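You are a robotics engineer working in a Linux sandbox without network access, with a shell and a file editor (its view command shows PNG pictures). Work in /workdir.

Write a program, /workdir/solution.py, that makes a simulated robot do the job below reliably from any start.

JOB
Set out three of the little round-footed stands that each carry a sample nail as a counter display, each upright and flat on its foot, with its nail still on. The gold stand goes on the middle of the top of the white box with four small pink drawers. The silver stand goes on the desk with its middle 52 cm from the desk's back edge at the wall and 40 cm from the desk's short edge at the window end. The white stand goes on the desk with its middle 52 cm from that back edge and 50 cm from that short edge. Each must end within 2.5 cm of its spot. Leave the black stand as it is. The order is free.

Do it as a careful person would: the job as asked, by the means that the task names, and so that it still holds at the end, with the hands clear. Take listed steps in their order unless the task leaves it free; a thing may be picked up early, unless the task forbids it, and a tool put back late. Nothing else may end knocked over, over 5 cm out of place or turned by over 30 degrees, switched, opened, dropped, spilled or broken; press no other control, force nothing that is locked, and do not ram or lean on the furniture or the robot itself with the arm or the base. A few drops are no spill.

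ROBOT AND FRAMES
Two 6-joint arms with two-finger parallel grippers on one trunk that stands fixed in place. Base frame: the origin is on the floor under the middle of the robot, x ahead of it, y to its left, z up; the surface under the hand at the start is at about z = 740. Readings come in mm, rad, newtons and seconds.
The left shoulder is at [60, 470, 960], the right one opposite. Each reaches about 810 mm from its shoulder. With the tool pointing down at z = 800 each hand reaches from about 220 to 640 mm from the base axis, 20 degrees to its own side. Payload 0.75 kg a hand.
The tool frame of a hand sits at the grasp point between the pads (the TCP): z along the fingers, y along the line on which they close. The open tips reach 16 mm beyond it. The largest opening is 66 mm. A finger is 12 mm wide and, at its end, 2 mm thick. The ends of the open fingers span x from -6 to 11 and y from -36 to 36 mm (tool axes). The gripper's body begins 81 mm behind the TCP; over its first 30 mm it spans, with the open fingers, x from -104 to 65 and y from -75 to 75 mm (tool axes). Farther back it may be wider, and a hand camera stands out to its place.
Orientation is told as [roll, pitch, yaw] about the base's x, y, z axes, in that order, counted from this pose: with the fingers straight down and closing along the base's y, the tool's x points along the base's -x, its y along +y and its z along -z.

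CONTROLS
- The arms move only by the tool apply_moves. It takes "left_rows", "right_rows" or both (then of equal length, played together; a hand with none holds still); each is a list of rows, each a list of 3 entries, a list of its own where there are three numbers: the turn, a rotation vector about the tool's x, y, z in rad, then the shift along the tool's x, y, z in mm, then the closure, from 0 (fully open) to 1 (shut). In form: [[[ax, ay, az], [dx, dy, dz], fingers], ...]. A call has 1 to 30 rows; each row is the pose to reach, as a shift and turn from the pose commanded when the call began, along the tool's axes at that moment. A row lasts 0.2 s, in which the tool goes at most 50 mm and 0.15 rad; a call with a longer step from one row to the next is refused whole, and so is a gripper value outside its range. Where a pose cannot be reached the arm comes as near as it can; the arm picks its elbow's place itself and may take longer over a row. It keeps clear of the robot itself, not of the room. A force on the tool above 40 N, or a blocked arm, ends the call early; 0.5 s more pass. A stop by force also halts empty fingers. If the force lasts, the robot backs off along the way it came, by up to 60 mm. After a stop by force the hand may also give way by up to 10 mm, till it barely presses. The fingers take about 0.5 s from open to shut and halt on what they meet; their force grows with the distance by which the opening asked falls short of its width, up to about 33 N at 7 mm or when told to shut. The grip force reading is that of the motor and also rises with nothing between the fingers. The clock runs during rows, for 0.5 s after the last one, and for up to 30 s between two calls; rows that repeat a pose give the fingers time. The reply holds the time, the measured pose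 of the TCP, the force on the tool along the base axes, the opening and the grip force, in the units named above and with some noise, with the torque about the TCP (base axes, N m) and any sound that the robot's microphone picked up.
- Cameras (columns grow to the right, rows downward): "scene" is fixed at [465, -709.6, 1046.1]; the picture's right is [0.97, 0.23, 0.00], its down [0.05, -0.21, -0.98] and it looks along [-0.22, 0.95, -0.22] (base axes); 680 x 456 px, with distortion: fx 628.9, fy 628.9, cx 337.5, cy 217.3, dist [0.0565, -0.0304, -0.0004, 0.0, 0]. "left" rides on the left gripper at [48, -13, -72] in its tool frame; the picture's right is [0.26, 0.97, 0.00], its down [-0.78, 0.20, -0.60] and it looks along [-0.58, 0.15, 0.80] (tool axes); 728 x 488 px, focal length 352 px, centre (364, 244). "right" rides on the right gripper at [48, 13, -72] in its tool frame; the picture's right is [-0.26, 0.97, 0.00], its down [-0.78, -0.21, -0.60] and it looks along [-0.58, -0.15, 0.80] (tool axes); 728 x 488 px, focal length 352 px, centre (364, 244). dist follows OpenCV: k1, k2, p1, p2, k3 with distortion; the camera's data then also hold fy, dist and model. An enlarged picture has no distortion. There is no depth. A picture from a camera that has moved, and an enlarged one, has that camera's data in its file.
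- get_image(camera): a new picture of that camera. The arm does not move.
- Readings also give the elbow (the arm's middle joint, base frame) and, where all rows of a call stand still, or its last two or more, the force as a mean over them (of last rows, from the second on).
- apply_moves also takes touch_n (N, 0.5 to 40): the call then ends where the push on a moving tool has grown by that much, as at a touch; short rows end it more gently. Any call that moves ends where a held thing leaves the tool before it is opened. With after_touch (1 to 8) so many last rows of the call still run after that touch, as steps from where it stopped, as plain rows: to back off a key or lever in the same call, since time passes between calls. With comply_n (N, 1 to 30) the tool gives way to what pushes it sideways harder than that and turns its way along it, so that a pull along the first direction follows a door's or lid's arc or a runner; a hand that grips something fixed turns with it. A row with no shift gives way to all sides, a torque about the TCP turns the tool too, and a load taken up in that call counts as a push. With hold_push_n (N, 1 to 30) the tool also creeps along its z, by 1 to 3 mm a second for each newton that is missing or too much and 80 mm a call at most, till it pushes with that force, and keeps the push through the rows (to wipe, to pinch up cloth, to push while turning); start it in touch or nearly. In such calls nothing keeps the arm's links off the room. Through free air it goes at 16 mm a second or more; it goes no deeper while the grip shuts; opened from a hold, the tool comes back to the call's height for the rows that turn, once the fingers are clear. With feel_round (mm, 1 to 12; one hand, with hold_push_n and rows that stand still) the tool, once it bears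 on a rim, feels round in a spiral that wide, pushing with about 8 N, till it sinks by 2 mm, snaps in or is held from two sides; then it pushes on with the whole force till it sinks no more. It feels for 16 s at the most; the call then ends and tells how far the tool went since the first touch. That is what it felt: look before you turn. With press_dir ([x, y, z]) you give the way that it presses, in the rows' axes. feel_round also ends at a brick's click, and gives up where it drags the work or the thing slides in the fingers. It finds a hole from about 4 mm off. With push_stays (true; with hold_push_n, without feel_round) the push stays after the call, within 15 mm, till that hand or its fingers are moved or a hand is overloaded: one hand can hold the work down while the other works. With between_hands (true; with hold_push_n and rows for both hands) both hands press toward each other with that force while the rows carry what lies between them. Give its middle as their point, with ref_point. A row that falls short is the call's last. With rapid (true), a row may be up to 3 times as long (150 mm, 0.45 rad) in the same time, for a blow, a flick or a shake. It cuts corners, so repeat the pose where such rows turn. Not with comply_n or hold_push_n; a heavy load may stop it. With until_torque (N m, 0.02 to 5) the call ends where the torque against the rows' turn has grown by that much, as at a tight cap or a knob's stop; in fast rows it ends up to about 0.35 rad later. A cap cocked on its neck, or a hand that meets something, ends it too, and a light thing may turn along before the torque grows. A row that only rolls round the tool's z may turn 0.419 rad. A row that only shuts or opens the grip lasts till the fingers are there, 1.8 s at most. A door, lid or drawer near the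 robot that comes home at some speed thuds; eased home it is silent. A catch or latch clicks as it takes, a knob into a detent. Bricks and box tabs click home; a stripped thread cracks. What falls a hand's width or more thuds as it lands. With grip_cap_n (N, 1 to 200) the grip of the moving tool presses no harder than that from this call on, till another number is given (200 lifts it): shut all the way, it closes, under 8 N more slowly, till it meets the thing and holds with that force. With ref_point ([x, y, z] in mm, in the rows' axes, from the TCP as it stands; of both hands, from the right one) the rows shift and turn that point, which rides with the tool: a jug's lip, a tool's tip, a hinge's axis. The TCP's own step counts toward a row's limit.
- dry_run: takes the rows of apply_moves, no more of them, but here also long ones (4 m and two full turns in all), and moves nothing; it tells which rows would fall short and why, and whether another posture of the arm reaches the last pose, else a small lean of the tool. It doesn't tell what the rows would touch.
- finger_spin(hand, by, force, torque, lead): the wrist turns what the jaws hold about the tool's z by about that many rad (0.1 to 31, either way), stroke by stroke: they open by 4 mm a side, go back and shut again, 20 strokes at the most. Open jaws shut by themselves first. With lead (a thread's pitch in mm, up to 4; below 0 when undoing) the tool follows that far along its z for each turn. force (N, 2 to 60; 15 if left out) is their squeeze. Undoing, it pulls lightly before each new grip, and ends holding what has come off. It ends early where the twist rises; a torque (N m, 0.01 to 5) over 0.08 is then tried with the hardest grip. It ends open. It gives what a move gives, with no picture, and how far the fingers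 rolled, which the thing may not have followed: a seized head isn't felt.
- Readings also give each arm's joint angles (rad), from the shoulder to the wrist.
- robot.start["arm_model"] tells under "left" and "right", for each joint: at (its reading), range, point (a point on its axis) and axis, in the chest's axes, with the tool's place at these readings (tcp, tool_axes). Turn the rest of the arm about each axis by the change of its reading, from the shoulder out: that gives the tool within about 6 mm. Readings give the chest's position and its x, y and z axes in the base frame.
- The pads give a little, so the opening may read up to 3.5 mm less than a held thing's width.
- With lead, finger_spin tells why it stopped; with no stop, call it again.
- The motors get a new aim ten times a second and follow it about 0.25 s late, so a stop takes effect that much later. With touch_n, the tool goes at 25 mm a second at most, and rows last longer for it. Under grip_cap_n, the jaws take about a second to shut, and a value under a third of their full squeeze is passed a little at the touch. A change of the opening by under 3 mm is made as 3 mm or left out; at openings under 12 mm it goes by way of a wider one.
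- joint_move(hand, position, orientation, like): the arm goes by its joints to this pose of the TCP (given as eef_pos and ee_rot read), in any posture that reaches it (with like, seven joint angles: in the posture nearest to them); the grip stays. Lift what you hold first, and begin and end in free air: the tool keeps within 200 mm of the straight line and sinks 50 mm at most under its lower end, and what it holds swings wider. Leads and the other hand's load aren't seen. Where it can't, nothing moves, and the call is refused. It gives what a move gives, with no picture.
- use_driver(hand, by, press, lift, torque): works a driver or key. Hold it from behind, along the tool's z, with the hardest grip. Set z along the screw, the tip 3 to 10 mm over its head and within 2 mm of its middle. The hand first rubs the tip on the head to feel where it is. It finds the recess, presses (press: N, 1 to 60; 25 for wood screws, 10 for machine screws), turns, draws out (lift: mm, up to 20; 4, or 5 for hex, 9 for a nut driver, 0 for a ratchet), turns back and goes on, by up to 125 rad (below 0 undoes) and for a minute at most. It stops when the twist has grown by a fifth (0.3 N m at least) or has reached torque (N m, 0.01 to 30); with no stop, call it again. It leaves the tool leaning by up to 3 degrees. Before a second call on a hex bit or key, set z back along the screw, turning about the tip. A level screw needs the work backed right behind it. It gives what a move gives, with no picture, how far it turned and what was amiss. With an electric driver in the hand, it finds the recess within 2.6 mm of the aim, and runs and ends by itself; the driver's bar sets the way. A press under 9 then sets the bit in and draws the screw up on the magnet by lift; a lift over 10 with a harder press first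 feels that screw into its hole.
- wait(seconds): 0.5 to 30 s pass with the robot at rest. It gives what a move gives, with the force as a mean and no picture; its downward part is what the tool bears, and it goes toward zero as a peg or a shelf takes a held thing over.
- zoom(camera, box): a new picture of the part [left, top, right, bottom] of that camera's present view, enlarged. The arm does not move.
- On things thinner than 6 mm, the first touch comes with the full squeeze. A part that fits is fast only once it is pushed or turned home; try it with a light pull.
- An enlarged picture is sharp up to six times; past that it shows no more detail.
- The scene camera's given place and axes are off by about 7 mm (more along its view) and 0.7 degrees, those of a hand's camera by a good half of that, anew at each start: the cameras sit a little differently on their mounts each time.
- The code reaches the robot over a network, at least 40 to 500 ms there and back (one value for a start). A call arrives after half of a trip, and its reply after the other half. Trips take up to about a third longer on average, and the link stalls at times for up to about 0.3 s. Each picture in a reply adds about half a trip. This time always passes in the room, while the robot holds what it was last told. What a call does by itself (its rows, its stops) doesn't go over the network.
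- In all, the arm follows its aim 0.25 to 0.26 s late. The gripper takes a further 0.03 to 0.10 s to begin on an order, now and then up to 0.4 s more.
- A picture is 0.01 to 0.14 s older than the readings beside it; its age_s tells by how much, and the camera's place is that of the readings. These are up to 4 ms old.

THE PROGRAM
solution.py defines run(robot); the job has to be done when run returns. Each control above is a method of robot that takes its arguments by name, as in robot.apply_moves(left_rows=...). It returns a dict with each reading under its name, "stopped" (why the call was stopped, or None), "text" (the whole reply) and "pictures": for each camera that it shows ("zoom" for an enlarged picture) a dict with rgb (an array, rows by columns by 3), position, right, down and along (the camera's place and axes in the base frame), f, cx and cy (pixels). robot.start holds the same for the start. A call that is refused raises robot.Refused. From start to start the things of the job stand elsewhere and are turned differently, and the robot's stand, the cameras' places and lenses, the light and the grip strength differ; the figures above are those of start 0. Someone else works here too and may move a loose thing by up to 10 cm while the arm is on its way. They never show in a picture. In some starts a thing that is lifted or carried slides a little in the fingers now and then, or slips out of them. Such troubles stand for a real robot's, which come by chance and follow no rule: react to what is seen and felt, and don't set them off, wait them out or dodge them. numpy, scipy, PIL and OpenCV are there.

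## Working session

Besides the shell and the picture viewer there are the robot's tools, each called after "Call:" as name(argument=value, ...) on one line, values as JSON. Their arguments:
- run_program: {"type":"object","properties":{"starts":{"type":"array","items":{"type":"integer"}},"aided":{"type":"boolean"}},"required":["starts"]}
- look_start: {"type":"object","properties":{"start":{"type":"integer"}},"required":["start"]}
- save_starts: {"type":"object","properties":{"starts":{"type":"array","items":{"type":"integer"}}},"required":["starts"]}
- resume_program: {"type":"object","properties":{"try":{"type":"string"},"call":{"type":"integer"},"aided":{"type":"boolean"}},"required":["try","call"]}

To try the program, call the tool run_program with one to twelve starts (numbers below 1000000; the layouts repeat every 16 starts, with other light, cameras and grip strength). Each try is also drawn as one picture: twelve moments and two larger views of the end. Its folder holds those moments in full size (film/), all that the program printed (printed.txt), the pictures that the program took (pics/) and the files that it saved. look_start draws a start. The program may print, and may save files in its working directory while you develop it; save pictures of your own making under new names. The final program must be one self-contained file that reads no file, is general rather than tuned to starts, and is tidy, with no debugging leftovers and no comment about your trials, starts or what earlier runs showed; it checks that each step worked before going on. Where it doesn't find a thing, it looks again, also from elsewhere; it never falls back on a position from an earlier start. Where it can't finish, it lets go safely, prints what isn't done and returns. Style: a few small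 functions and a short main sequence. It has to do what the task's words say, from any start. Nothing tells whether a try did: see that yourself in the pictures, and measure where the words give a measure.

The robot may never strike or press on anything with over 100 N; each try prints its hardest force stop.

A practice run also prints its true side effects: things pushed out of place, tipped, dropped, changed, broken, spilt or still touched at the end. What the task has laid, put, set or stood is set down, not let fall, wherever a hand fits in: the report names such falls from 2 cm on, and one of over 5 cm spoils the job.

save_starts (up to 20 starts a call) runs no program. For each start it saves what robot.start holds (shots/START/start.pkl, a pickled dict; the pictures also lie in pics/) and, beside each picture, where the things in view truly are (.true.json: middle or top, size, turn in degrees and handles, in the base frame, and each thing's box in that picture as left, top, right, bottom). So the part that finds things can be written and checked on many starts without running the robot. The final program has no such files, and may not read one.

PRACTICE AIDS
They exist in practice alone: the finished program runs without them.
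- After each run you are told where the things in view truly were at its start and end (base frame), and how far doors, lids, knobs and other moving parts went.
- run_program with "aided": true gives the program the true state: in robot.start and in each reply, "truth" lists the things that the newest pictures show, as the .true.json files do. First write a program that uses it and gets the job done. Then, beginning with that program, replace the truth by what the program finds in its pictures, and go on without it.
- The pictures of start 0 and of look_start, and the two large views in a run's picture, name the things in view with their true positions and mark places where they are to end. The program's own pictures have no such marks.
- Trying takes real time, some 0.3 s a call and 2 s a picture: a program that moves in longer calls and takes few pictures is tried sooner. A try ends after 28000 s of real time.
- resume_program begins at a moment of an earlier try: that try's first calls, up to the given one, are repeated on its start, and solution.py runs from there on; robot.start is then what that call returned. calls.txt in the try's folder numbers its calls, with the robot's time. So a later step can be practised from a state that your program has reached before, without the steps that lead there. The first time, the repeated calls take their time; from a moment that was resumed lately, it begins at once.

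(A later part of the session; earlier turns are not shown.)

```bash
cd /workdir && cat dev/main.py
```

```text
"""Set the gold, silver and white nail stands out as a counter display.

The left hand's camera surveys the desk; the desk's own edges set its axes right.
Each stand is taken by the bulb of its stem under the eye of a hand camera, carried
low and set down by feel. A new survey then checks it and shows what is left to do.
Lengths are in mm, in the base frame.
"""
from collections import namedtuple

import cv2
import numpy as np
from scipy.spatial.transform import Rotation

DESK_SPOTS = {"silver": (520, 400), "white": (520, 500)}  # from the back edge, from the window end
ORDER = "silver", "white", "gold"
CLOSE_ENOUGH = 12

DESK_Z = 740.0
BOX_SIZE = np.array([167.0, 112.0, 91.0])
STAND_RADIUS, STAND_HEIGHT, BULB_HEIGHT, NAIL_HEIGHT = 22, 47, 28.5, 45.5
# Rings of a stand: height, radius, first and last bearing from the side that faces the camera, marks.
FOOT_ARCS = [(0.5, 22, -85, 85, 16), (5.3, 22, -70, 70, 10), (5, 21.8, 95, 150, 7), (5, 21.8, -150, -95, 7)]
STEM_ARCS = [(12.4, 8.3, -90, 90, 7), (19.6, 4.5, -50, 50, 3), (27.8, 7.6, -105, 105, 10), (36.5, 3.8, 0, 0, 0)]

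UP = np.array([0.0, 0.0, 1.0])
FLAT = np.array([1.0, 1.0, 0.0])
FINGERS_DOWN = np.diag([-1.0, 1.0, -1.0])
PAD = np.array([3.0, 0.0, 4.0])  # middle of the pads, tool frame
WIDE_OPEN, WORK_OPENING, GRIP_FORCE = 66, 42, 15
HAND_LENGTH, WRIST_REACH = 200, 565
TRUNK_FRONT, TRUNK_TOP = 177, 840
TRAVEL_Z = DESK_Z + 215
# Where the left hand surveys from: place and yaw; and the leans that sweep its camera over the desk.
VIEWPOINTS = [((210, 110, 1140), -4), ((230, 50, 1090), 2), ((215, 170, 1170), -10), ((260, 100, 1120), 6)]
EDGE_LEAN, SWEEP = -4, [(20, 0), (8, -16), (-3, -16)]


class Trouble(Exception):
    """A step did not work out."""


Stand = namedtuple("Stand", "foot yaw fit")
Scene = namedtuple("Scene", "corner box stands")
Plan = namedtuple("Plan", "arm pick place")


# ---- Numerical helpers ----

def unit(v):
    return v / np.linalg.norm(v, axis=-1, keepdims=True)


def heading(angle):
    return np.stack([np.cos(angle), np.sin(angle), np.zeros_like(angle)], -1)


def apart(a, b):
    """Distance in the plane of the desk."""
    return np.linalg.norm(a[..., :2] - b[..., :2], axis=-1)


def attitude(yaw, lean):
    """Tool axes for a yaw and an outward lean of the fingers, in degrees."""
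    return Rotation.from_euler("xyz", [0, -lean, yaw], degrees=True).as_matrix() @ FINGERS_DOWN


def grid(*axes):
    return np.stack(np.meshgrid(*axes, indexing="ij"), -1).reshape(-1, len(axes))


def around(guess, spread, count=3000):
    return guess + np.random.default_rng(0).uniform(-1, 1, (count, len(spread))) * spread


def in_chunks(score, rows):
    return np.concatenate([score(part) for part in np.array_split(rows, len(rows) // 4000 + 1)])


def maximise(score, trials, rounds=30, size=200):
    """Breed the best of the trial rows, within their bounds; return the best row and its score."""
    rng = np.random.default_rng(0)
    values, low, high = in_chunks(score, trials), trials.min(0), trials.max(0)
    for _ in range(rounds):
        keep = np.argsort(-values)[:size // 4]
        a, b, c = trials[rng.choice(keep, (3, size))]
        fresh = np.clip(a + rng.uniform(0.05, 0.8, (size, 1)) * (b - c), low, high)
        trials, values = np.vstack([trials[keep], fresh]), np.r_[values[keep], score(fresh)]
    return trials[values.argmax()], values.max()


# ---- Pictures; pixel places and directions are complex numbers, column + 1j * row ----

def smooth(channel, blur=1.5):
    return cv2.GaussianBlur(channel, (0, 0), blur)


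def gradient(channel, blur):
    rows, columns = np.gradient(smooth(channel, blur))
    return columns + 1j * rows


def local_peak(size, blur):
    return cv2.dilate(np.float32(size), np.ones((2 * round(1.5 * blur) + 1,) * 2))


def sample(field, pixels):
    """Field values at a table of pixel places; zero outside the picture."""
    if np.iscomplexobj(field):
        return sample(field.real, pixels) + 1j * sample(field.imag, pixels)
    return cv2.remap(np.float32(field), np.float32(pixels.real), np.float32(pixels.imag), cv2.INTER_LINEAR)


class View:
    """A hand camera's picture, with its place and axes."""

    def __init__(self, picture, tcp):
        self.rgb, self.tcp = np.float32(picture["rgb"]), tcp
        self.f, self.centre = picture["f"], complex(picture["cx"] - 0.5, picture["cy"] - 0.5)
        self.pos = np.array(picture["position"], float)
        self.axes = np.array([picture["right"], picture["down"], picture["along"]], float)
        self.turned = np.eye(3)
        red, green, blue = np.log(self.rgb + 15).transpose(2, 0, 1)
        self.light, self.warmth, self.pinkness = (red + green + blue) / 3, red - blue, (red + blue) / 2 - green
        self.free = np.pad(np.ones(np.subtract(red.shape, 6), np.float32), 3)

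    def project(self, points):
        seen = (points - self.pos) @ self.axes.T
        return self.centre + self.f * (seen[..., 0] + 1j * seen[..., 1]) / np.maximum(seen[..., 2], 1)

    def turn(self, axes):
        """Turn the camera about the grasp point so that these axes become the base's."""
        self.axes, self.turned = self.axes @ axes, self.turned @ axes
        self.pos = self.tcp + (self.pos - self.tcp) @ axes

    def hide(self, points):
        pixels = self.project(points)
        hull = cv2.convexHull(np.int32(np.c_[pixels.real, pixels.imag]))
        cv2.fillConvexPoly(self.free, hull, 0)
        cv2.polylines(self.free, [hull], True, 0, round(self.f / 25))

    def values(self, channel, points):
        """The channel at those of the points that are in sight."""
        pixels = self.project(points)[None]
        seen = sample(self.free, pixels) > 0.99
        return sample(channel, pixels)[seen] if seen.any() else np.zeros(1)

    def edges(self, blur):
        """Edge strength (0 to 1) whose phase is twice the direction across the edge."""
        field = gradient(self.light, blur) ** 2 + (2.5 * gradient(self.warmth, blur)) ** 2
        return self.free * field / (local_peak(abs(field), blur) + (0.012 / blur) ** 2)

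    def match(self, edges, points, tangents):
        """How well each outline point lies on an edge that runs along its tangent (-1 to 1)."""
        pixels = self.project(points)
        along = self.project(points + tangents) - pixels
        return -(sample(edges, pixels) * np.exp(-2j * np.angle(along))).real


def finger_edges(side, opening):
    """Corners of a finger's silhouette in the tool frame, from its root round the tip and back."""
    corners = np.array([[22.6, 24.8, -49], [7.1, 3.9, 16], [7.1, 0, 16], [-2.1, 0, 16], [-27.7, 6.8, -59],
                        [-10, 40, -75]])
    return (corners + [0, opening / 2, 0]) * [1, side, 1]


def camera_seat(view, tool, opening):
    """How far the camera truly sits from its given place (tool axes), from the open fingertips."""
    points, outward = [], []
    for side in (-1, 1):
        root, tip, inner, lower, lower_root, _ = finger_edges(side, opening) @ tool.T + view.tcp
        for start, end, share, count in (tip, root, 0.4, 12), (inner, lower, 1, 6), (lower, lower_root, 0.4, 12):
            line = np.linspace(start, start + share * (end - start), count + 2)[1:-1]
            pixels = view.project(line)
            normal = 1j * (pixels[-1] - pixels[0])
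            inside = view.project((tip + root + lower + lower_root) / 4) - pixels[0]
            points += list(line)
            outward += [-normal / abs(normal) * np.sign((inside / normal).real)] * count

    def score(shifts):
        pixels = view.project(np.array(points) - (shifts @ tool.T)[:, None])
        return (sample(slope, pixels) * np.conj(outward)).real.mean(1)

    seat = np.zeros(3)
    for blur, spread in (5, 13), (1.5, 3):
        slope = gradient(view.light, blur)
        slope /= local_peak(abs(slope), blur) + 0.2 / blur
        seat, _ = maximise(score, around(seat, [spread] * 3))
    return seat


# ---- The desk ----

def desk_colour(view):
    """Typical light and warmth of the desk's wood in this view."""
    wood = grid(np.arange(240, 600, 10), np.arange(-350, 350, 10), [DESK_Z])
    return [np.median(view.values(channel, wood)) for channel in (view.light, view.warmth)]


def border_fields(view, blur):
    """Steps onto the desk: from something darker, and from something greyer."""
    light, warmth = desk_colour(view)
    vivid = (smooth(view.warmth) > warmth + 0.3) | (smooth(view.light) < light - 1.1)
    brighter, warmer = gradient(np.exp(view.light - light), blur), gradient(view.warmth, blur)
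    brighter /= local_peak(abs(brighter), blur) + 0.12 / blur
    warmer *= (1 - local_peak(vivid, 1.5 * blur)) / (local_peak(abs(warmer), blur) + 0.025 / blur)
    return view.free * brighter, view.free * warmer


def border_support(view, fields, lines, inward):
    """Share of each line's points that lie on a step onto the desk."""
    pixels = view.project(lines)
    normal = 1j * np.gradient(pixels, axis=-1)
    normal *= np.sign(((view.project(lines + inward) - pixels) * normal.conj()).real)
    return np.max([(sample(field, pixels) * np.exp(-1j * np.angle(normal))).real for field in fields], 0).mean(-1)


def find_border(view, fields, inward, span, place, spread, skew):
    """Best straight border with the desk on this side; returns the plane of sight to it and its support."""
    axis = np.argmax(np.abs(inward))

    def lines(rows):
        points = np.full((len(rows), 120, 3), DESK_Z)
        points[..., 1 - axis] = np.linspace(*span, 120)
        points[..., axis] = rows[:, :1] + rows[:, 1:] * np.linspace(-1, 1, 120)
        return points

    best, support = maximise(lambda rows: border_support(view, fields, lines(rows), inward),
                             around([place, 0], [spread, skew]), rounds=15)
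    return unit(np.cross(*(lines(best[None])[0, [0, -1]] - view.pos))), support


def find_corner(view):
    """Set the view right by the desk's front, back and window-end edges; return the corner of the last two."""
    front, back, end, depth = 220, 1100, 450, 260
    limits = (170, 70), (380, 130), (250, 35)
    for blur in 3, 2, 1.3:
        brighter, warmer = border_fields(view, blur)
        either = [brighter, warmer] if blur < 3 else [brighter]
        planes, support = zip(find_border(view, [brighter], [1, 0, 0], (end - 600, end), front, *limits[0]),
                              find_border(view, [warmer], [-1, 0, 0], (end - 600, end), back, *limits[1]),
                              find_border(view, either, [0, -1, 0], (front, front + depth), end, *limits[2]))
        y = unit(np.cross(planes[0], planes[1]))
        x = unit(np.cross(y, planes[2]))
        x, y = x * np.sign(x[0]), y * np.sign(y[1])
        axes = np.c_[x, y, np.cross(x, y)]
        view.turn(axes)
        if not Rotation.from_matrix(view.turned).magnitude() < 0.2:
            return None
        front, back, end = [view.pos[k] + n[2] * (view.pos[2] - DESK_Z) / n[k]
                            for n, k in zip(planes @ axes, (0, 0, 1))]
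        limits, depth = ((8, 8), (20, 20), (25, 25)), back - front
    note("corner", [front, back, end], support, Rotation.from_matrix(view.turned).as_rotvec(degrees=True))
    return np.array([back, end, DESK_Z]) if np.all(np.greater(support, [0.2, 0.3, 0.17])) else None


def work_area(corner, step):
    """The x and y values over the front half of the desk, where the hands reach."""
    return np.arange(TRUNK_FRONT, corner[0] - 410, step), np.arange(-450, corner[1], step)


def align(view, corner):
    """Turn the view a little, so that the desk's edges run from the known corner."""
    steps = np.linspace(0, 1, 120)[:, None]
    back, end = corner - steps * [0, 600, 0], corner - steps * [800, 0, 0]

    def score(rows):
        turns = Rotation.from_rotvec(-rows, degrees=True).as_matrix()
        return (border_support(view, [warmer], view.tcp + (back - view.tcp) @ turns, [-1, 0, 0])
                + border_support(view, [brighter, warmer], view.tcp + (end - view.tcp) @ turns, [0, -1, 0])
                - 0.02 * (rows ** 2).sum(1))

    brighter, warmer = border_fields(view, 1.5)
    best, support = maximise(score, around(np.zeros(3), [2, 2, 2], 1500), rounds=12)
    note("align", best, support)
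    view.turn(Rotation.from_rotvec(best, degrees=True).as_matrix())


# ---- The box; a box is x, y, z of the middle of its top, and its yaw ----

def box_points(boxes, spots):
    """Places of spots (-1 to 1 along both sides) on the tops of these boxes."""
    along, across = (spots * BOX_SIZE[:2] / 2).T[..., None]
    return boxes[:, None, :3] + along * heading(boxes[:, 3:]) + across * heading(boxes[:, 3:] + np.pi / 2)


def beyond_box(box, points):
    """How far the points lie beyond the box's ends, sides and top; below zero within."""
    local = (points - box[:3]) @ Rotation.from_rotvec(box[3] * UP).as_matrix()
    return np.concatenate([abs(local[..., :2]) - BOX_SIZE[:2] / 2, local[..., 2:]], -1)


def box_score(view, blur, whole):
    """A score for box tops: a bright outline round a plain face; on all sides, or as far as it is in sight."""
    steps = np.linspace(-0.92, 0.92, 12)
    rim = np.vstack([grid([-1, 1], steps), grid([-1, 1], steps)[:, ::-1]])
    onward = rim + 0.01 * np.trunc(rim[:, ::-1]) * [1, -1]
    face = grid(np.linspace(-0.86, 0.86, 8), np.linspace(-0.8, 0.8, 5))
    slope = gradient(view.light - view.pinkness, blur)
    slope *= view.free / (local_peak(abs(slope), blur) + 0.02 / blur)
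    not_gold = view.free * (1 - local_peak(view.warmth - 2 * view.pinkness > 0.8, 3))

    def score(boxes):
        pixels = view.project(box_points(boxes, face))
        weights = sample(not_gold, pixels) + 1e-6
        flaws = 3 * np.maximum(sample(view.pinkness, pixels) - 0.06, 0)
        for values in sample(view.light, pixels), 3 * sample(view.warmth, pixels):
            flaws += abs(values - np.average(values, 1, weights)[:, None])
        pixels = view.project(box_points(boxes, rim))
        inward = (sample(slope, pixels) * np.exp(-1j * np.angle(view.project(box_points(boxes, onward)) - pixels))).imag
        sides = (inward * abs(inward)).reshape(len(boxes), 4, -1).mean(2)
        if whole:
            return np.sort(sides) @ [0.3, 0.4, 0.2, 0.1] - np.average(flaws, 1, weights)
        return sides.mean(1) / np.maximum(sample(view.free, pixels).mean(1), 0.15) - np.average(flaws, 1, weights)

    return score


def fit_box(view, guess, spread, whole):
    for blur, limits in (4, spread), (2, [4, 4, spread[2], 0.04]):
        guess, fit = maximise(box_score(view, blur, whole), around(guess, limits, 800), rounds=10)
    note("box", guess, fit, whole)
    return guess, fit


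def find_box(view, corner):
    trials = grid(*work_area(corner, 14), [DESK_Z + BOX_SIZE[2]], np.arange(0, 3.3, 0.15))
    rough, _ = maximise(box_score(view, 5, True), trials, rounds=8)
    return fit_box(view, rough, [8, 8, 0, 0.1], True)


# ---- The stands ----

def arc_marks(arcs):
    """Rows of height, radius and bearing along the arcs."""
< truncated lines 336-421 >
...s.max()
        values[apart(feet, foot) < 30] = -1
        if len(view.values(view.light, foot + grid([-20, 20], [-20, 20], [0, STAND_HEIGHT]))) >= 7:
            yield foot, likeness


def find_stands(arm, view, corner, box, stands):
    """Add the stands in this view that are not yet known, each confirmed in an enlarged picture."""
    for guess, likeness in likely_feet(view, corner, box):
        name = colour_of(view, guess)
        note("  cand", guess, likeness, name, view.colour)
        if name is None or name in stands or likeness < (0.22 if name == "silver" else 0.3):
            continue
        close = arm.enlarge(view, guess + 20 * UP)
        foot, up, fit = fit_stand(close, guess, 7, 0, guess[2])
        name = colour_of(close, foot)
        yaw, nail_fit = fit_nail(close, foot + NAIL_HEIGHT * up)
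        note("zoomed", name, foot, up, fit, close.colour, "nail", np.degrees(yaw), nail_fit)
        if name and name not in stands and fit > 0.33 and all(apart(foot, s.foot) > 30 for s in stands.values()):
            stands[name] = Stand(foot, yaw, fit)


# ---- The arms ----

class Arm:
    """One arm with its camera. The joints are soft, so every move starts from the measured pose."""

    def __init__(self, robot, name):
        self.robot, self.name, self.side = robot, name, 1 if name == "left" else -1
        self.shoulder = np.array([60.0, 470.0 * self.side, 960.0])
        self.closure, self.seat = 0.0, None
        self.read(robot.start)

    def read(self, reply):
        self.tcp = np.array(reply[self.name + "_eef_pos"], float)
        self.tool = Rotation.from_euler("xyz", reply[self.name + "_ee_rot"]).as_matrix() @ FINGERS_DOWN
        self.opening = reply[self.name + "_opening"]

    def play(self, shift, turn=np.zeros(3), stride=30, **options):
        """One call: a shift along the base's axes and a turn about the tool's, then a short rest."""
        count = int(max(np.linalg.norm(shift) / stride, np.linalg.norm(turn) / 0.1)) + 1
        shares = list(np.arange(1, min(count, 29) + 1) / count)
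        rows = [[(turn * share).tolist(), (shift @ self.tool * share).tolist(), self.closure]
                for share in shares + shares[-1:]]
        reply = self.robot.apply_moves(**{self.name + "_rows": rows}, **options)
        self.read(reply)
        if reply["stopped"]:
            raise Trouble(f"the {self.name} arm was stopped: {reply['stopped']}")

    def move(self, target, tool=None, within=15, stride=30):
        """Go to the pose, pushing on where friction holds the arm back."""
        tool, gain = self.tool if tool is None else tool, 1
        for _ in range(8):
            start = self.tcp
            self.play(gain * (target - start), Rotation.from_matrix(self.tool.T @ tool).as_rotvec(), stride)
            left = np.linalg.norm(target - self.tcp)
            if left < within:
                return
            gain = 1.7 if 0.7 * np.linalg.norm(target - start) < left < 6 else 1
        if left > within + 10:
            raise Trouble(f"the {self.name} arm cannot get where it has to")

    def grip(self, opening):
        self.closure = 1 - opening / WIDE_OPEN
        for _ in range(2):
            self.play(np.zeros(3), grip_cap_n=GRIP_FORCE)

    def rise(self):
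        if self.tcp[2] < TRAVEL_Z - 20:
            self.move(self.tcp * FLAT + TRAVEL_Z * UP, within=25)

    def park(self):
        place = np.array([250.0, 400.0 * self.side, DESK_Z + 300])
        if np.linalg.norm(self.tcp - place) > 40:
            self.rise()
            self.closure = 0.0
            self.move(place, attitude(0, 0), within=30)

    def view(self, picture):
        view = View(picture, self.tcp)
        if self.seat is None:
            self.seat = camera_seat(view, self.tool, self.opening)
            note("seat", self.name, self.seat)
        view.pos += self.tool @ self.seat
        for side in (-1, 1):
            view.hide(finger_edges(side, self.opening) @ self.tool.T + self.tcp)
        return view

    def look(self):
        return self.view(self.robot.get_image(camera=self.name)["pictures"][self.name])

    def enlarge(self, view, point):
        """A new, enlarged picture of the part of the view round this point."""
        size, pixel = np.array(view.light.shape[::-1]), view.project(point)
        corner = np.clip([pixel.real, pixel.imag] - size / 8, 0, size * 3 / 4).astype(int)
        reply = self.robot.zoom(camera=self.name, box=np.r_[corner, corner + size // 4].tolist())
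        close = self.view(reply["pictures"]["zoom"])
        close.turn(view.turned)
        return close


# ---- Surveying ----

def sight_corner(arm, place, yaw):
    """Look at the desk's edges from this viewpoint; return the corrected view and the corner, or None."""
    arm.rise()
    arm.closure = 0.0
    arm.move(np.array(place, float), attitude(yaw, EDGE_LEAN))
    view = arm.look()
    return view, find_corner(view)


def measure_corner(arm):
    """The desk's back corner at the window end, once two viewpoints agree on it."""
    corners = []
    for viewpoint in VIEWPOINTS[1::-1] + VIEWPOINTS[2:] + VIEWPOINTS:
        _, corner = sight_corner(arm, *viewpoint)
        if corner is not None:
            for other in corners:
                if apart(corner, other) < 15:
                    return (corner + other) / 2
            corners.append(corner)
    raise Trouble("the desk's edges were not found")


def sweep(arm, place, yaw, known_corner):
    """Views over the desk from one viewpoint, far to near, each set right by the desk's edges."""
    first, corner = sight_corner(arm, place, yaw)
    if corner is None or apart(corner, known_corner) > 18:
        return
    for lean, turn in SWEEP:
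        arm.move(np.array(place, float), attitude(yaw + turn, lean))
        view = arm.look()
        view.turn(first.turned)
        align(view, corner)
        yield view, corner


def survey(left, right, known_corner):
    """Find the box and the four stands, going on to other viewpoints while something is missing."""
    right.park()
    box, box_fit, stands = None, 0.28, {}
    for viewpoint in VIEWPOINTS:
        for view, corner in sweep(left, *viewpoint, known_corner):
            box, box_fit = max((box, box_fit), find_box(view, corner), key=lambda found: found[1])
            if box is not None:
                find_stands(left, view, corner, box, stands)
            if len(stands) == 4:
                break
        if set(ORDER) <= set(stands):
            return Scene((corner + known_corner) / 2, box, stands)
    if box is None:
        raise Trouble("the white box was not found")
    return Scene(known_corner, box, stands)


def spot_of(scene, name):
    return scene.corner - [*DESK_SPOTS[name], 0] if name in DESK_SPOTS else scene.box[:3]


def unfinished(scene):
    return [name for name in ORDER
            if name not in scene.stands or apart(scene.stands[name].foot, spot_of(scene, name)) > CLOSE_ENOUGH]


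# ---- Planning ----

def grasp_point(foot, tool, up=UP):
    return foot + BULB_HEIGHT * up - tool @ PAD


def hand_hull():
    """Points round the working fingers, the gripper's body and its camera, in the tool frame."""
    depth, x, y = grid(np.arange(0, 100, 12), [-1, 0, 1], [-1, 1]).T
    fingers = np.c_[2.5 + x * (4.5 + 0.29 * depth), y * (WORK_OPENING / 2 + 4 + 0.32 * depth), 16 - depth]
    body = grid(np.linspace(-104, 65, 8), np.linspace(-70, 70, 7), [-81, -111])
    return np.vstack([fingers, body, grid([30, 66], [-32, 0, 32], [-62])])


def clearance(scene, name, points):
    """Least distance of the points from the box, the other stands and the robot's trunk."""
    beyond = [beyond_box(scene.box, points), points[:, ::2] - [TRUNK_FRONT, TRUNK_TOP]]
    beyond += [np.c_[apart(points, stand.foot) - STAND_RADIUS, points[:, 2] - stand.foot[2] - STAND_HEIGHT]
               for other, stand in scene.stands.items() if other != name]
    return min((np.linalg.norm(np.maximum(gaps, 0), axis=1) + np.minimum(gaps.max(1), 0)).min() for gaps in beyond)


def awkwardness(scene, name, arm, foot, tool):
    """Cost of holding the stand at this place: grows with a stretched arm and with little room for the hand."""
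    tcp = grasp_point(foot, tool)
    stretch = np.linalg.norm(tcp - HAND_LENGTH * tool[:, 2] - arm.shoulder) - WRIST_REACH
    squeeze = 22 - clearance(scene, name, tcp + hand_hull() @ tool.T)
    return (max(stretch, 0) ** 2 + 2 * max(squeeze, 0) ** 2) / 10


def plan_move(scene, name, arms):
    """Choose the hand and its attitudes: closing across the nail, with one lean for taking and setting down."""
    stand, spot = scene.stands[name], spot_of(scene, name)
    nail = (np.degrees(stand.yaw) + 90) % 180 - 90
    options = []
    for arm in arms:
        for lean, side, skew in grid(np.arange(12, 41, 4), [nail, nail - 180 * np.sign(nail)], [-15, 0, 15]):
            pick = attitude(side + skew, lean)
            cost = awkwardness(scene, name, arm, stand.foot, pick) + abs(lean - 20) / 4 + abs(skew) + abs(side) / 10
            for yaw in range(-90, 91, 10):
                place = attitude(yaw, lean)
                options.append((cost + awkwardness(scene, name, arm, spot, place) + abs(yaw - side) / 5,
                                Plan(arm, pick, place)))
    cost, plan = min(options, key=lambda option: option[0])
    note("plan", name, cost, plan.arm.name, *[Rotation.from_matrix(t @ FINGERS_DOWN).as_euler("xyz", degrees=True) for t in plan[1:]])
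    return plan


def carry_height(scene, name):
    """Level for the foot that clears everything on the straight way to the spot."""
    start, spot = scene.stands[name].foot, spot_of(scene, name)
    level = max(start[2], spot[2]) + 22
    way = np.linspace(start, spot, 30)[3:-3] * FLAT
    ring = STAND_RADIUS * heading(np.linspace(0, 2 * np.pi, 12))
    while clearance(scene, name, (way[:, None] + ring + level * UP).reshape(-1, 3)) < 15:
        level += 5
    return level


# ---- Handling ----

def take(arm, name, foot, tool):
    """Close in on the stand, looking at each stage, and grip the bulb of its stem."""
    level, up, planned = foot[2], UP, tool
    arm.rise()
    arm.closure = 1 - WORK_OPENING / WIDE_OPEN
    hover = grasp_point(foot, tool) - 100 * tool[:, 2]
    arm.move(hover * FLAT + max(TRAVEL_Z, hover[2]) * UP, tool)
    for back, within, across in (100, 6, 28), (45, 3, 12), (12, 2, 7), (0, 1.5, 6), (0, 1.2, 5), (0, 1.2, 5):
        arm.move(grasp_point(foot, tool, up) - back * tool[:, 2], tool, within, stride=5 + back / 4)
        view = arm.look()
        foot, up, fit = fit_stand(view, foot, across, 8, level)
        miss = np.linalg.norm(grasp_point(foot, arm.tool, up) - arm.tcp)
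        note("servo", back, foot, np.degrees(up[:2]), fit, colour_of(view, foot), view.colour, "miss", (grasp_point(foot, arm.tool, up) - arm.tcp) @ arm.tool)
        if fit < 0.3 or (back == 100 and colour_of(view, foot) != name):
            raise Trouble(f"the {name} stand is not where it was")
        if back == 45:
            tool = Rotation.from_rotvec(np.cross(UP, up)).as_matrix() @ planned
        if miss < 2.5:
            break
    arm.grip(0)
    check_hold(arm, name)


def check_hold(arm, name):
    if not 8 < arm.opening < 20:
        raise Trouble(f"the {name} stand is not in the fingers")


def carry(arm, name, target, tool):
    """Go to the target in short legs, so that the soft arm keeps to the line."""
    start, turn = arm.tcp, Rotation.from_matrix(arm.tool @ tool.T).as_rotvec()
    for share in np.linspace(0, 1, int(np.linalg.norm(target - start) / 60) + 2)[1:]:
        leg_tool = Rotation.from_rotvec(turn * (1 - share)).as_matrix() @ tool
        arm.move(start + share * (target - start), leg_tool, within=4 if share == 1 else 8, stride=14)
        check_hold(arm, name)


def set_down(arm, name, target):
    """Lower the stand in small steps until it stops sinking, and take the push off again."""
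    lag = 0
    while lag < (4 if arm.tcp[2] < target[2] + 9 else 30):
        if arm.tcp[2] < target[2] - 14:
            raise Trouble(f"nothing bears the {name} stand at its spot")
        height = arm.tcp[2]
        step = 3 if height < target[2] + 14 else 6
        arm.play(np.clip(target - arm.tcp, -2, 2) * FLAT - step * UP)
        check_hold(arm, name)
        sunk = height - arm.tcp[2]
        lag = 0 if sunk > 0.6 * step else lag + step - sunk
    note("touch", arm.tcp - target)
    arm.play((lag + 3) * UP)


def let_go(arm):
    arm.grip(WORK_OPENING)
    arm.move(arm.tcp - 60 * arm.tool[:, 2], within=10, stride=12)


def box_is_below(arm, box):
    return fit_box(arm.look(), box, [20, 20, 4, 0.12], False)[1] > 0.28


def find_box_again(arm, name, scene, tilt):
    """Draw back and up with the stand, and look where the box has gone."""
    for back, height, lean in (130, 170, 15), (200, 200, 15), (150, 220, 25):
        place = scene.box[:3] + [-back, 0, height]
        carry(arm, name, np.maximum(place, [230, -np.inf, 0]), tilt @ attitude(-15 * arm.side, lean))
        view = arm.look()
        view.turn(tilt)
        box, fit = find_box(view, scene.corner)
        if fit > 0.28:
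            return scene._replace(box=box)
    raise Trouble("the white box was lost from sight")


def move_stand(scene, name, arms):
    """Take the stand, carry it by the surveyed offset to its spot and leave it there."""
    foot, spot = scene.stands[name].foot, spot_of(scene, name)
    arm, pick, place = plan_move(scene, name, arms)
    for other in arms:
        if other is not arm:
            other.park()
    try:
        take(arm, name, foot, pick)
        hold, tool = arm.tcp - grasp_point(foot, pick), place @ pick.T @ arm.tool
        level, target = carry_height(scene, name), grasp_point(spot, place) + hold
        note("hold", hold, level, spot)
        carry(arm, name, arm.tcp + (level - foot[2]) * UP, arm.tool)
        arm.look()  # DEV
        carry(arm, name, target + (level - spot[2]) * UP, tool)
        if name not in DESK_SPOTS:
            note("BELOW", str(box_is_below(arm, scene.box + [*hold, 0])))
        else:
            arm.look()  # DEV
        set_down(arm, name, target)
        arm.look()  # DEV
    finally:
        let_go(arm)
        arm.look()  # DEV


def run(robot):
    left, right = arms = Arm(robot, "left"), Arm(robot, "right")
    for arm in arms:
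        arm.view(robot.start["pictures"][arm.name])
    right.park()
    corner = measure_corner(left)
    for _ in range(7):
        scene = survey(left, right, corner)
        todo = unfinished(scene)
        note("SCENE", scene.corner, scene.box, *[f"{n} {s.foot.round()}" for n, s in scene.stands.items()], todo)
        ready = [name for name in todo if name in scene.stands]
        if not ready:
            break
        try:
            move_stand(scene, ready[0], arms)
        except Trouble as trouble:
            print(trouble)
    for arm in arms:
        arm.park()
    print("Not done:", todo)
```

```bash
cd /workdir && cat build.sh dev/harness.py dev/replay.py; ls runs
```

```text
#!/bin/bash
# dev: main + logging harness ; final: strip note() and DEV lines
if [ "$1" = final ]; then grep -v -e '^ *note(' -e '# DEV$' dev/main.py > solution.py; else cat dev/main.py dev/harness.py > solution.py; fi
python3 -m py_compile solution.py && wc -l solution.py


# ---- development harness ----
import pickle, time
_OUT = open('log.txt', 'w'); _LOG = []; _N = [0]
def _f(x):
    if isinstance(x, str) or x is None: return str(x)
    try:
        a = np.asarray(x, float); return np.array2string(a, precision=2 if abs(a).max() < 4 else 1, suppress_small=True, floatmode='fixed')
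    except Exception: return str(x)
def note(*a): print(*[_f(x) for x in a], file=_OUT, flush=True)
class _Spy:
    def __init__(s, r): s.r, s.start, s.Refused = r, r.start, r.Refused
    def __getattr__(s, n):
        def call(**k):
            rep = getattr(s.r, n)(**k); _LOG.append((n, k, rep))
            if n == 'apply_moves':
                h = 'left' if 'left_rows' in k else 'right'
                note('      mv', len(_LOG).__str__(), h[0], rep['t'], k[h + '_rows'][-1][1], '->', rep[h + '_eef_pos'], np.degrees(rep[h + '_ee_rot']).round(1).tolist().__str__(), 'F', rep[h + '_wrist_force'], rep[h + '_opening'], rep[h + '_grasp_force'], rep['stopped'] or '',
                     *[l for l in rep['text'].split('\n') if l and not l.startswith(('left', 'right', 'chest', 't:'))])
            else:
                note('    pic', len(_LOG).__str__(), n, *['%s %s t%s y%s' % (t['name'][:6], t['centre'], t['tilt'], t['yaw']) for t in rep.get('truth') or [] if n != 'zoom' and ('practice stand' in t['name'] or 'organiser' in t['name'])])
            return rep
        return call
_run = run
def run(robot):
    t = time.process_time()
    try: _run(_Spy(robot))
    finally:
        note('cpu', time.process_time() - t); pickle.dump((robot.start, _LOG), open('log.pkl', 'wb'))
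import sys,pickle,glob,types,os,numpy as np,cv2
sys.path.insert(0,'dev')
import main as M
from data import sheet,dots
np.set_printoptions(suppress=True,linewidth=200,precision=2)
M.note=lambda *a:None
def pictures(d):
    """yield (index, kind, arm, view, truth) for a run folder"""
    st,L=pickle.load(open(d+'/log.pkl','rb')); rb=types.SimpleNamespace(start=st)
    A={h:M.Arm(rb,h) for h in('left','right')}; T={}
    for n,k,r in L[::-1]:
        for t in r.get('truth') or []: T[t['name']]=t
    for t in st.get('truth') or []: T[t['name']]=t
    for h in A: A[h].view(st['pictures'][h])
    for i,(n,k,r) in enumerate([('start',{},st)]+L):
        for t in r.get('truth') or []: T[t['name']]=t
        if n=='apply_moves':
            for h in A:
                if h+'_rows' in k: A[h].read(r)
        elif n in('get_image','zoom') and k['camera'] in A:
            a=A[k['camera']]; yield i,n,a,a.view(r['pictures']['zoom' if n=='zoom' else a.name]),dict(T)
def surveys(d):
    """corrected survey views (cached)"""
    c=d+'/surv.pkl'; cache=pickle.load(open('/tmp/'+c.replace('/','_'),'rb')) if os.path.exists('/tmp/'+c.replace('/','_')) else {}
    first=None
    for i,n,a,v,T in pictures(d):
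        if n=='zoom' or a.tcp[2]<1060 or a.name!='left': continue
        if i in cache: v.turn(cache[i])
        else:
            lean=np.degrees(np.arcsin(a.tool[0,2]))
            if lean<1 and (first is None or np.linalg.norm(first.tcp-v.tcp)>30):
                corner=M.find_corner(v); first=v if corner is not None else None
                if first is None: continue
            elif first is None: continue
            else: v.turn(first.turned); M.align(v,corner)
            cache[i]=v.turned
        yield i,v,T
    pickle.dump(cache,open('/tmp/'+c.replace('/','_'),'wb'))
def dirs(*pats): return [d for p in pats for d in sorted(glob.glob('runs/'+p))]
def true_box(T):
    B=T['nail art organiser']; y=np.radians(B['yaw']); return np.r_[np.array(B['centre'][:2])+2*np.array([-np.sin(y),np.cos(y)]),831,y]
def true_corner(T): return np.array(T['black practice stand']['centre'])+[640,730,-21]
002_start0
003_start0
003_start2
003_start4
003_start5
004_start0
005_start1
005_start11
005_start14
005_start15
005_start2
005_start3
005_start5
005_start6
005_start7
005_start8
006_start0
006_start14
006_start2
007_start100
007_start101
007_start102
007_start103
007_start104
007_start105
007_start106
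007_start107
007_start108
007_start109
007_start97
007_start99
```

```bash
cd /workdir && sed -n 330,425p dev/main.py
```

```text
# ---- The stands ----

def arc_marks(arcs):
    """Rows of height, radius and bearing along the arcs."""
    return np.array([(z, r, bearing) for z, r, *sweep in arcs for bearing in np.radians(np.linspace(*sweep))])


def stem_marks(ray):
    """Marks where a line of sight grazes the stem."""
    marks = []
    for (z0, r0, *_), (z1, r1, *_) in zip(STEM_ARCS, STEM_ARCS[1:]):
        graze = (r1 - r0) / (z1 - z0) * ray[2] / np.hypot(*ray[:2])
        if abs(graze) < 0.45:
            marks += [(z0 + t * (z1 - z0), r0 + t * (r1 - r0), side * np.arccos(graze))
                      for t in (0.2, 0.5, 0.8) for side in (-1, 1)]
    return np.reshape(marks, (-1, 3))


def stand_outline(view, marks, feet, ups=UP[None]):
    """Points and tangents of the marks on stands with these foot middles and axes."""
    feet, ups = feet[:, None], unit(ups)[:, None]
    side = unit(np.cross(ups, view.pos - feet))
    front = np.cross(side, ups)
    height, radius, bearing = marks.T[..., None]
    cos, sin = np.cos(bearing), np.sin(bearing)
    return feet + height * ups + radius * (cos * front + sin * side), 0.1 * (cos * side - sin * front)


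def colour_of(view, foot):
    """Name of the colour of a stand's foot, judged against what lies round it; None if it is none of theirs."""
    ring = heading(np.linspace(0, 2 * np.pi, 48, endpoint=False))
    near = ring[ring @ unit((view.pos - foot) * FLAT) > -0.5]
    on, off = np.vstack([15 * near + 9 * UP, 18 * near + 7 * UP]), np.vstack([32 * ring, 40 * ring])
    light, warmth = [view.values(channel, foot + on) - np.median(view.values(channel, foot + off))
                     for channel in (view.light, view.warmth)]
    dim, middle, bright = np.percentile(light, [15, 50, 85])
    view.colour = dim, middle, bright, np.median(warmth)  # DEV
    if np.median(warmth) > 0.45:
        return "gold"
    if middle + bright < -2.2:
        return "black"
    if bright - 2 * dim > 0.65:
        return "silver"
    return "white" if middle - 2 * np.median(warmth) > 0.06 else None


def fit_stand(view, foot, across, deep, level):
    """Foot middle and axis of the stand near this place and on about this level, and how well it fits."""
    ray = unit(view.pos - foot)
    side = unit(np.cross(UP, ray))
    basis = np.array([side, np.cross(side, UP), ray])
    marks = np.vstack([arc_marks(FOOT_ARCS + STEM_ARCS), stem_marks(ray)])
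    millimetre = view.f / np.linalg.norm(view.pos - foot)

    def score(rows):
        feet = foot + rows[:, :3] @ basis
        doubt = 2 * (rows[:, 3:5] ** 2).sum(1) + 0.001 * (feet[:, 2] - level) ** 2
        return view.match(edges, *stand_outline(view, marks, feet, rows[:, 3:])).mean(1) - doubt

    pose = np.r_[0, 0, 0, UP]
    for blur, spread in (millimetre, [across, across, deep, 0, 0, 0]), (1.5, [2, 3, min(deep, 7), 0.12, 0.12, 0]):
        edges = view.edges(blur)
        pose, fit = maximise(score, around(pose, spread, 6000))
    return foot + pose[:3] @ basis, unit(pose[3:]), fit


def fit_nail(view, top):
    """Direction of the nail about this point, and how well its outline fits."""
    circle = heading(np.linspace(0, 2 * np.pi, 36, endpoint=False))
    along, across = (np.sign(circle) * abs(circle) ** 0.6).T[:2, :, None]
    edges = view.edges(1.5)

    def score(rows):
        points = (rows[:, None, :3] + 13 * along * (heading(rows[:, 3:]) + 0.14 * UP)
                  + 7 * across * heading(rows[:, 3:] + np.pi / 2))
        tangents = 0.02 * (np.roll(points, -1, 1) - np.roll(points, 1, 1))
        return np.average(view.match(edges, points, tangents), 1, np.linalg.norm(tangents, axis=-1))

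    best, fit = maximise(score, around([*top, 0], [2, 2, 1, np.pi]))
    return best[3], fit


def likely_feet(view, corner, box, count=10):
    """Places on the desk and the box that look most like the foot of a stand, best first."""
    edges, marks = view.edges(1.2), arc_marks(FOOT_ARCS)
    feet = grid(*work_area(corner, 3), [DESK_Z])
    feet[beyond_box(box, feet).max(1) < 0, 2] = box[2]
    values = in_chunks(lambda part: view.match(edges, *stand_outline(view, marks, part)).mean(1), feet)
    for _ in range(count):
        foot, likeness = feet[values.argmax()], values.max()
        values[apart(feet, foot) < 30] = -1
        if len(view.values(view.light, foot + grid([-20, 20], [-20, 20], [0, STAND_HEIGHT]))) >= 7:
            yield foot, likeness
```

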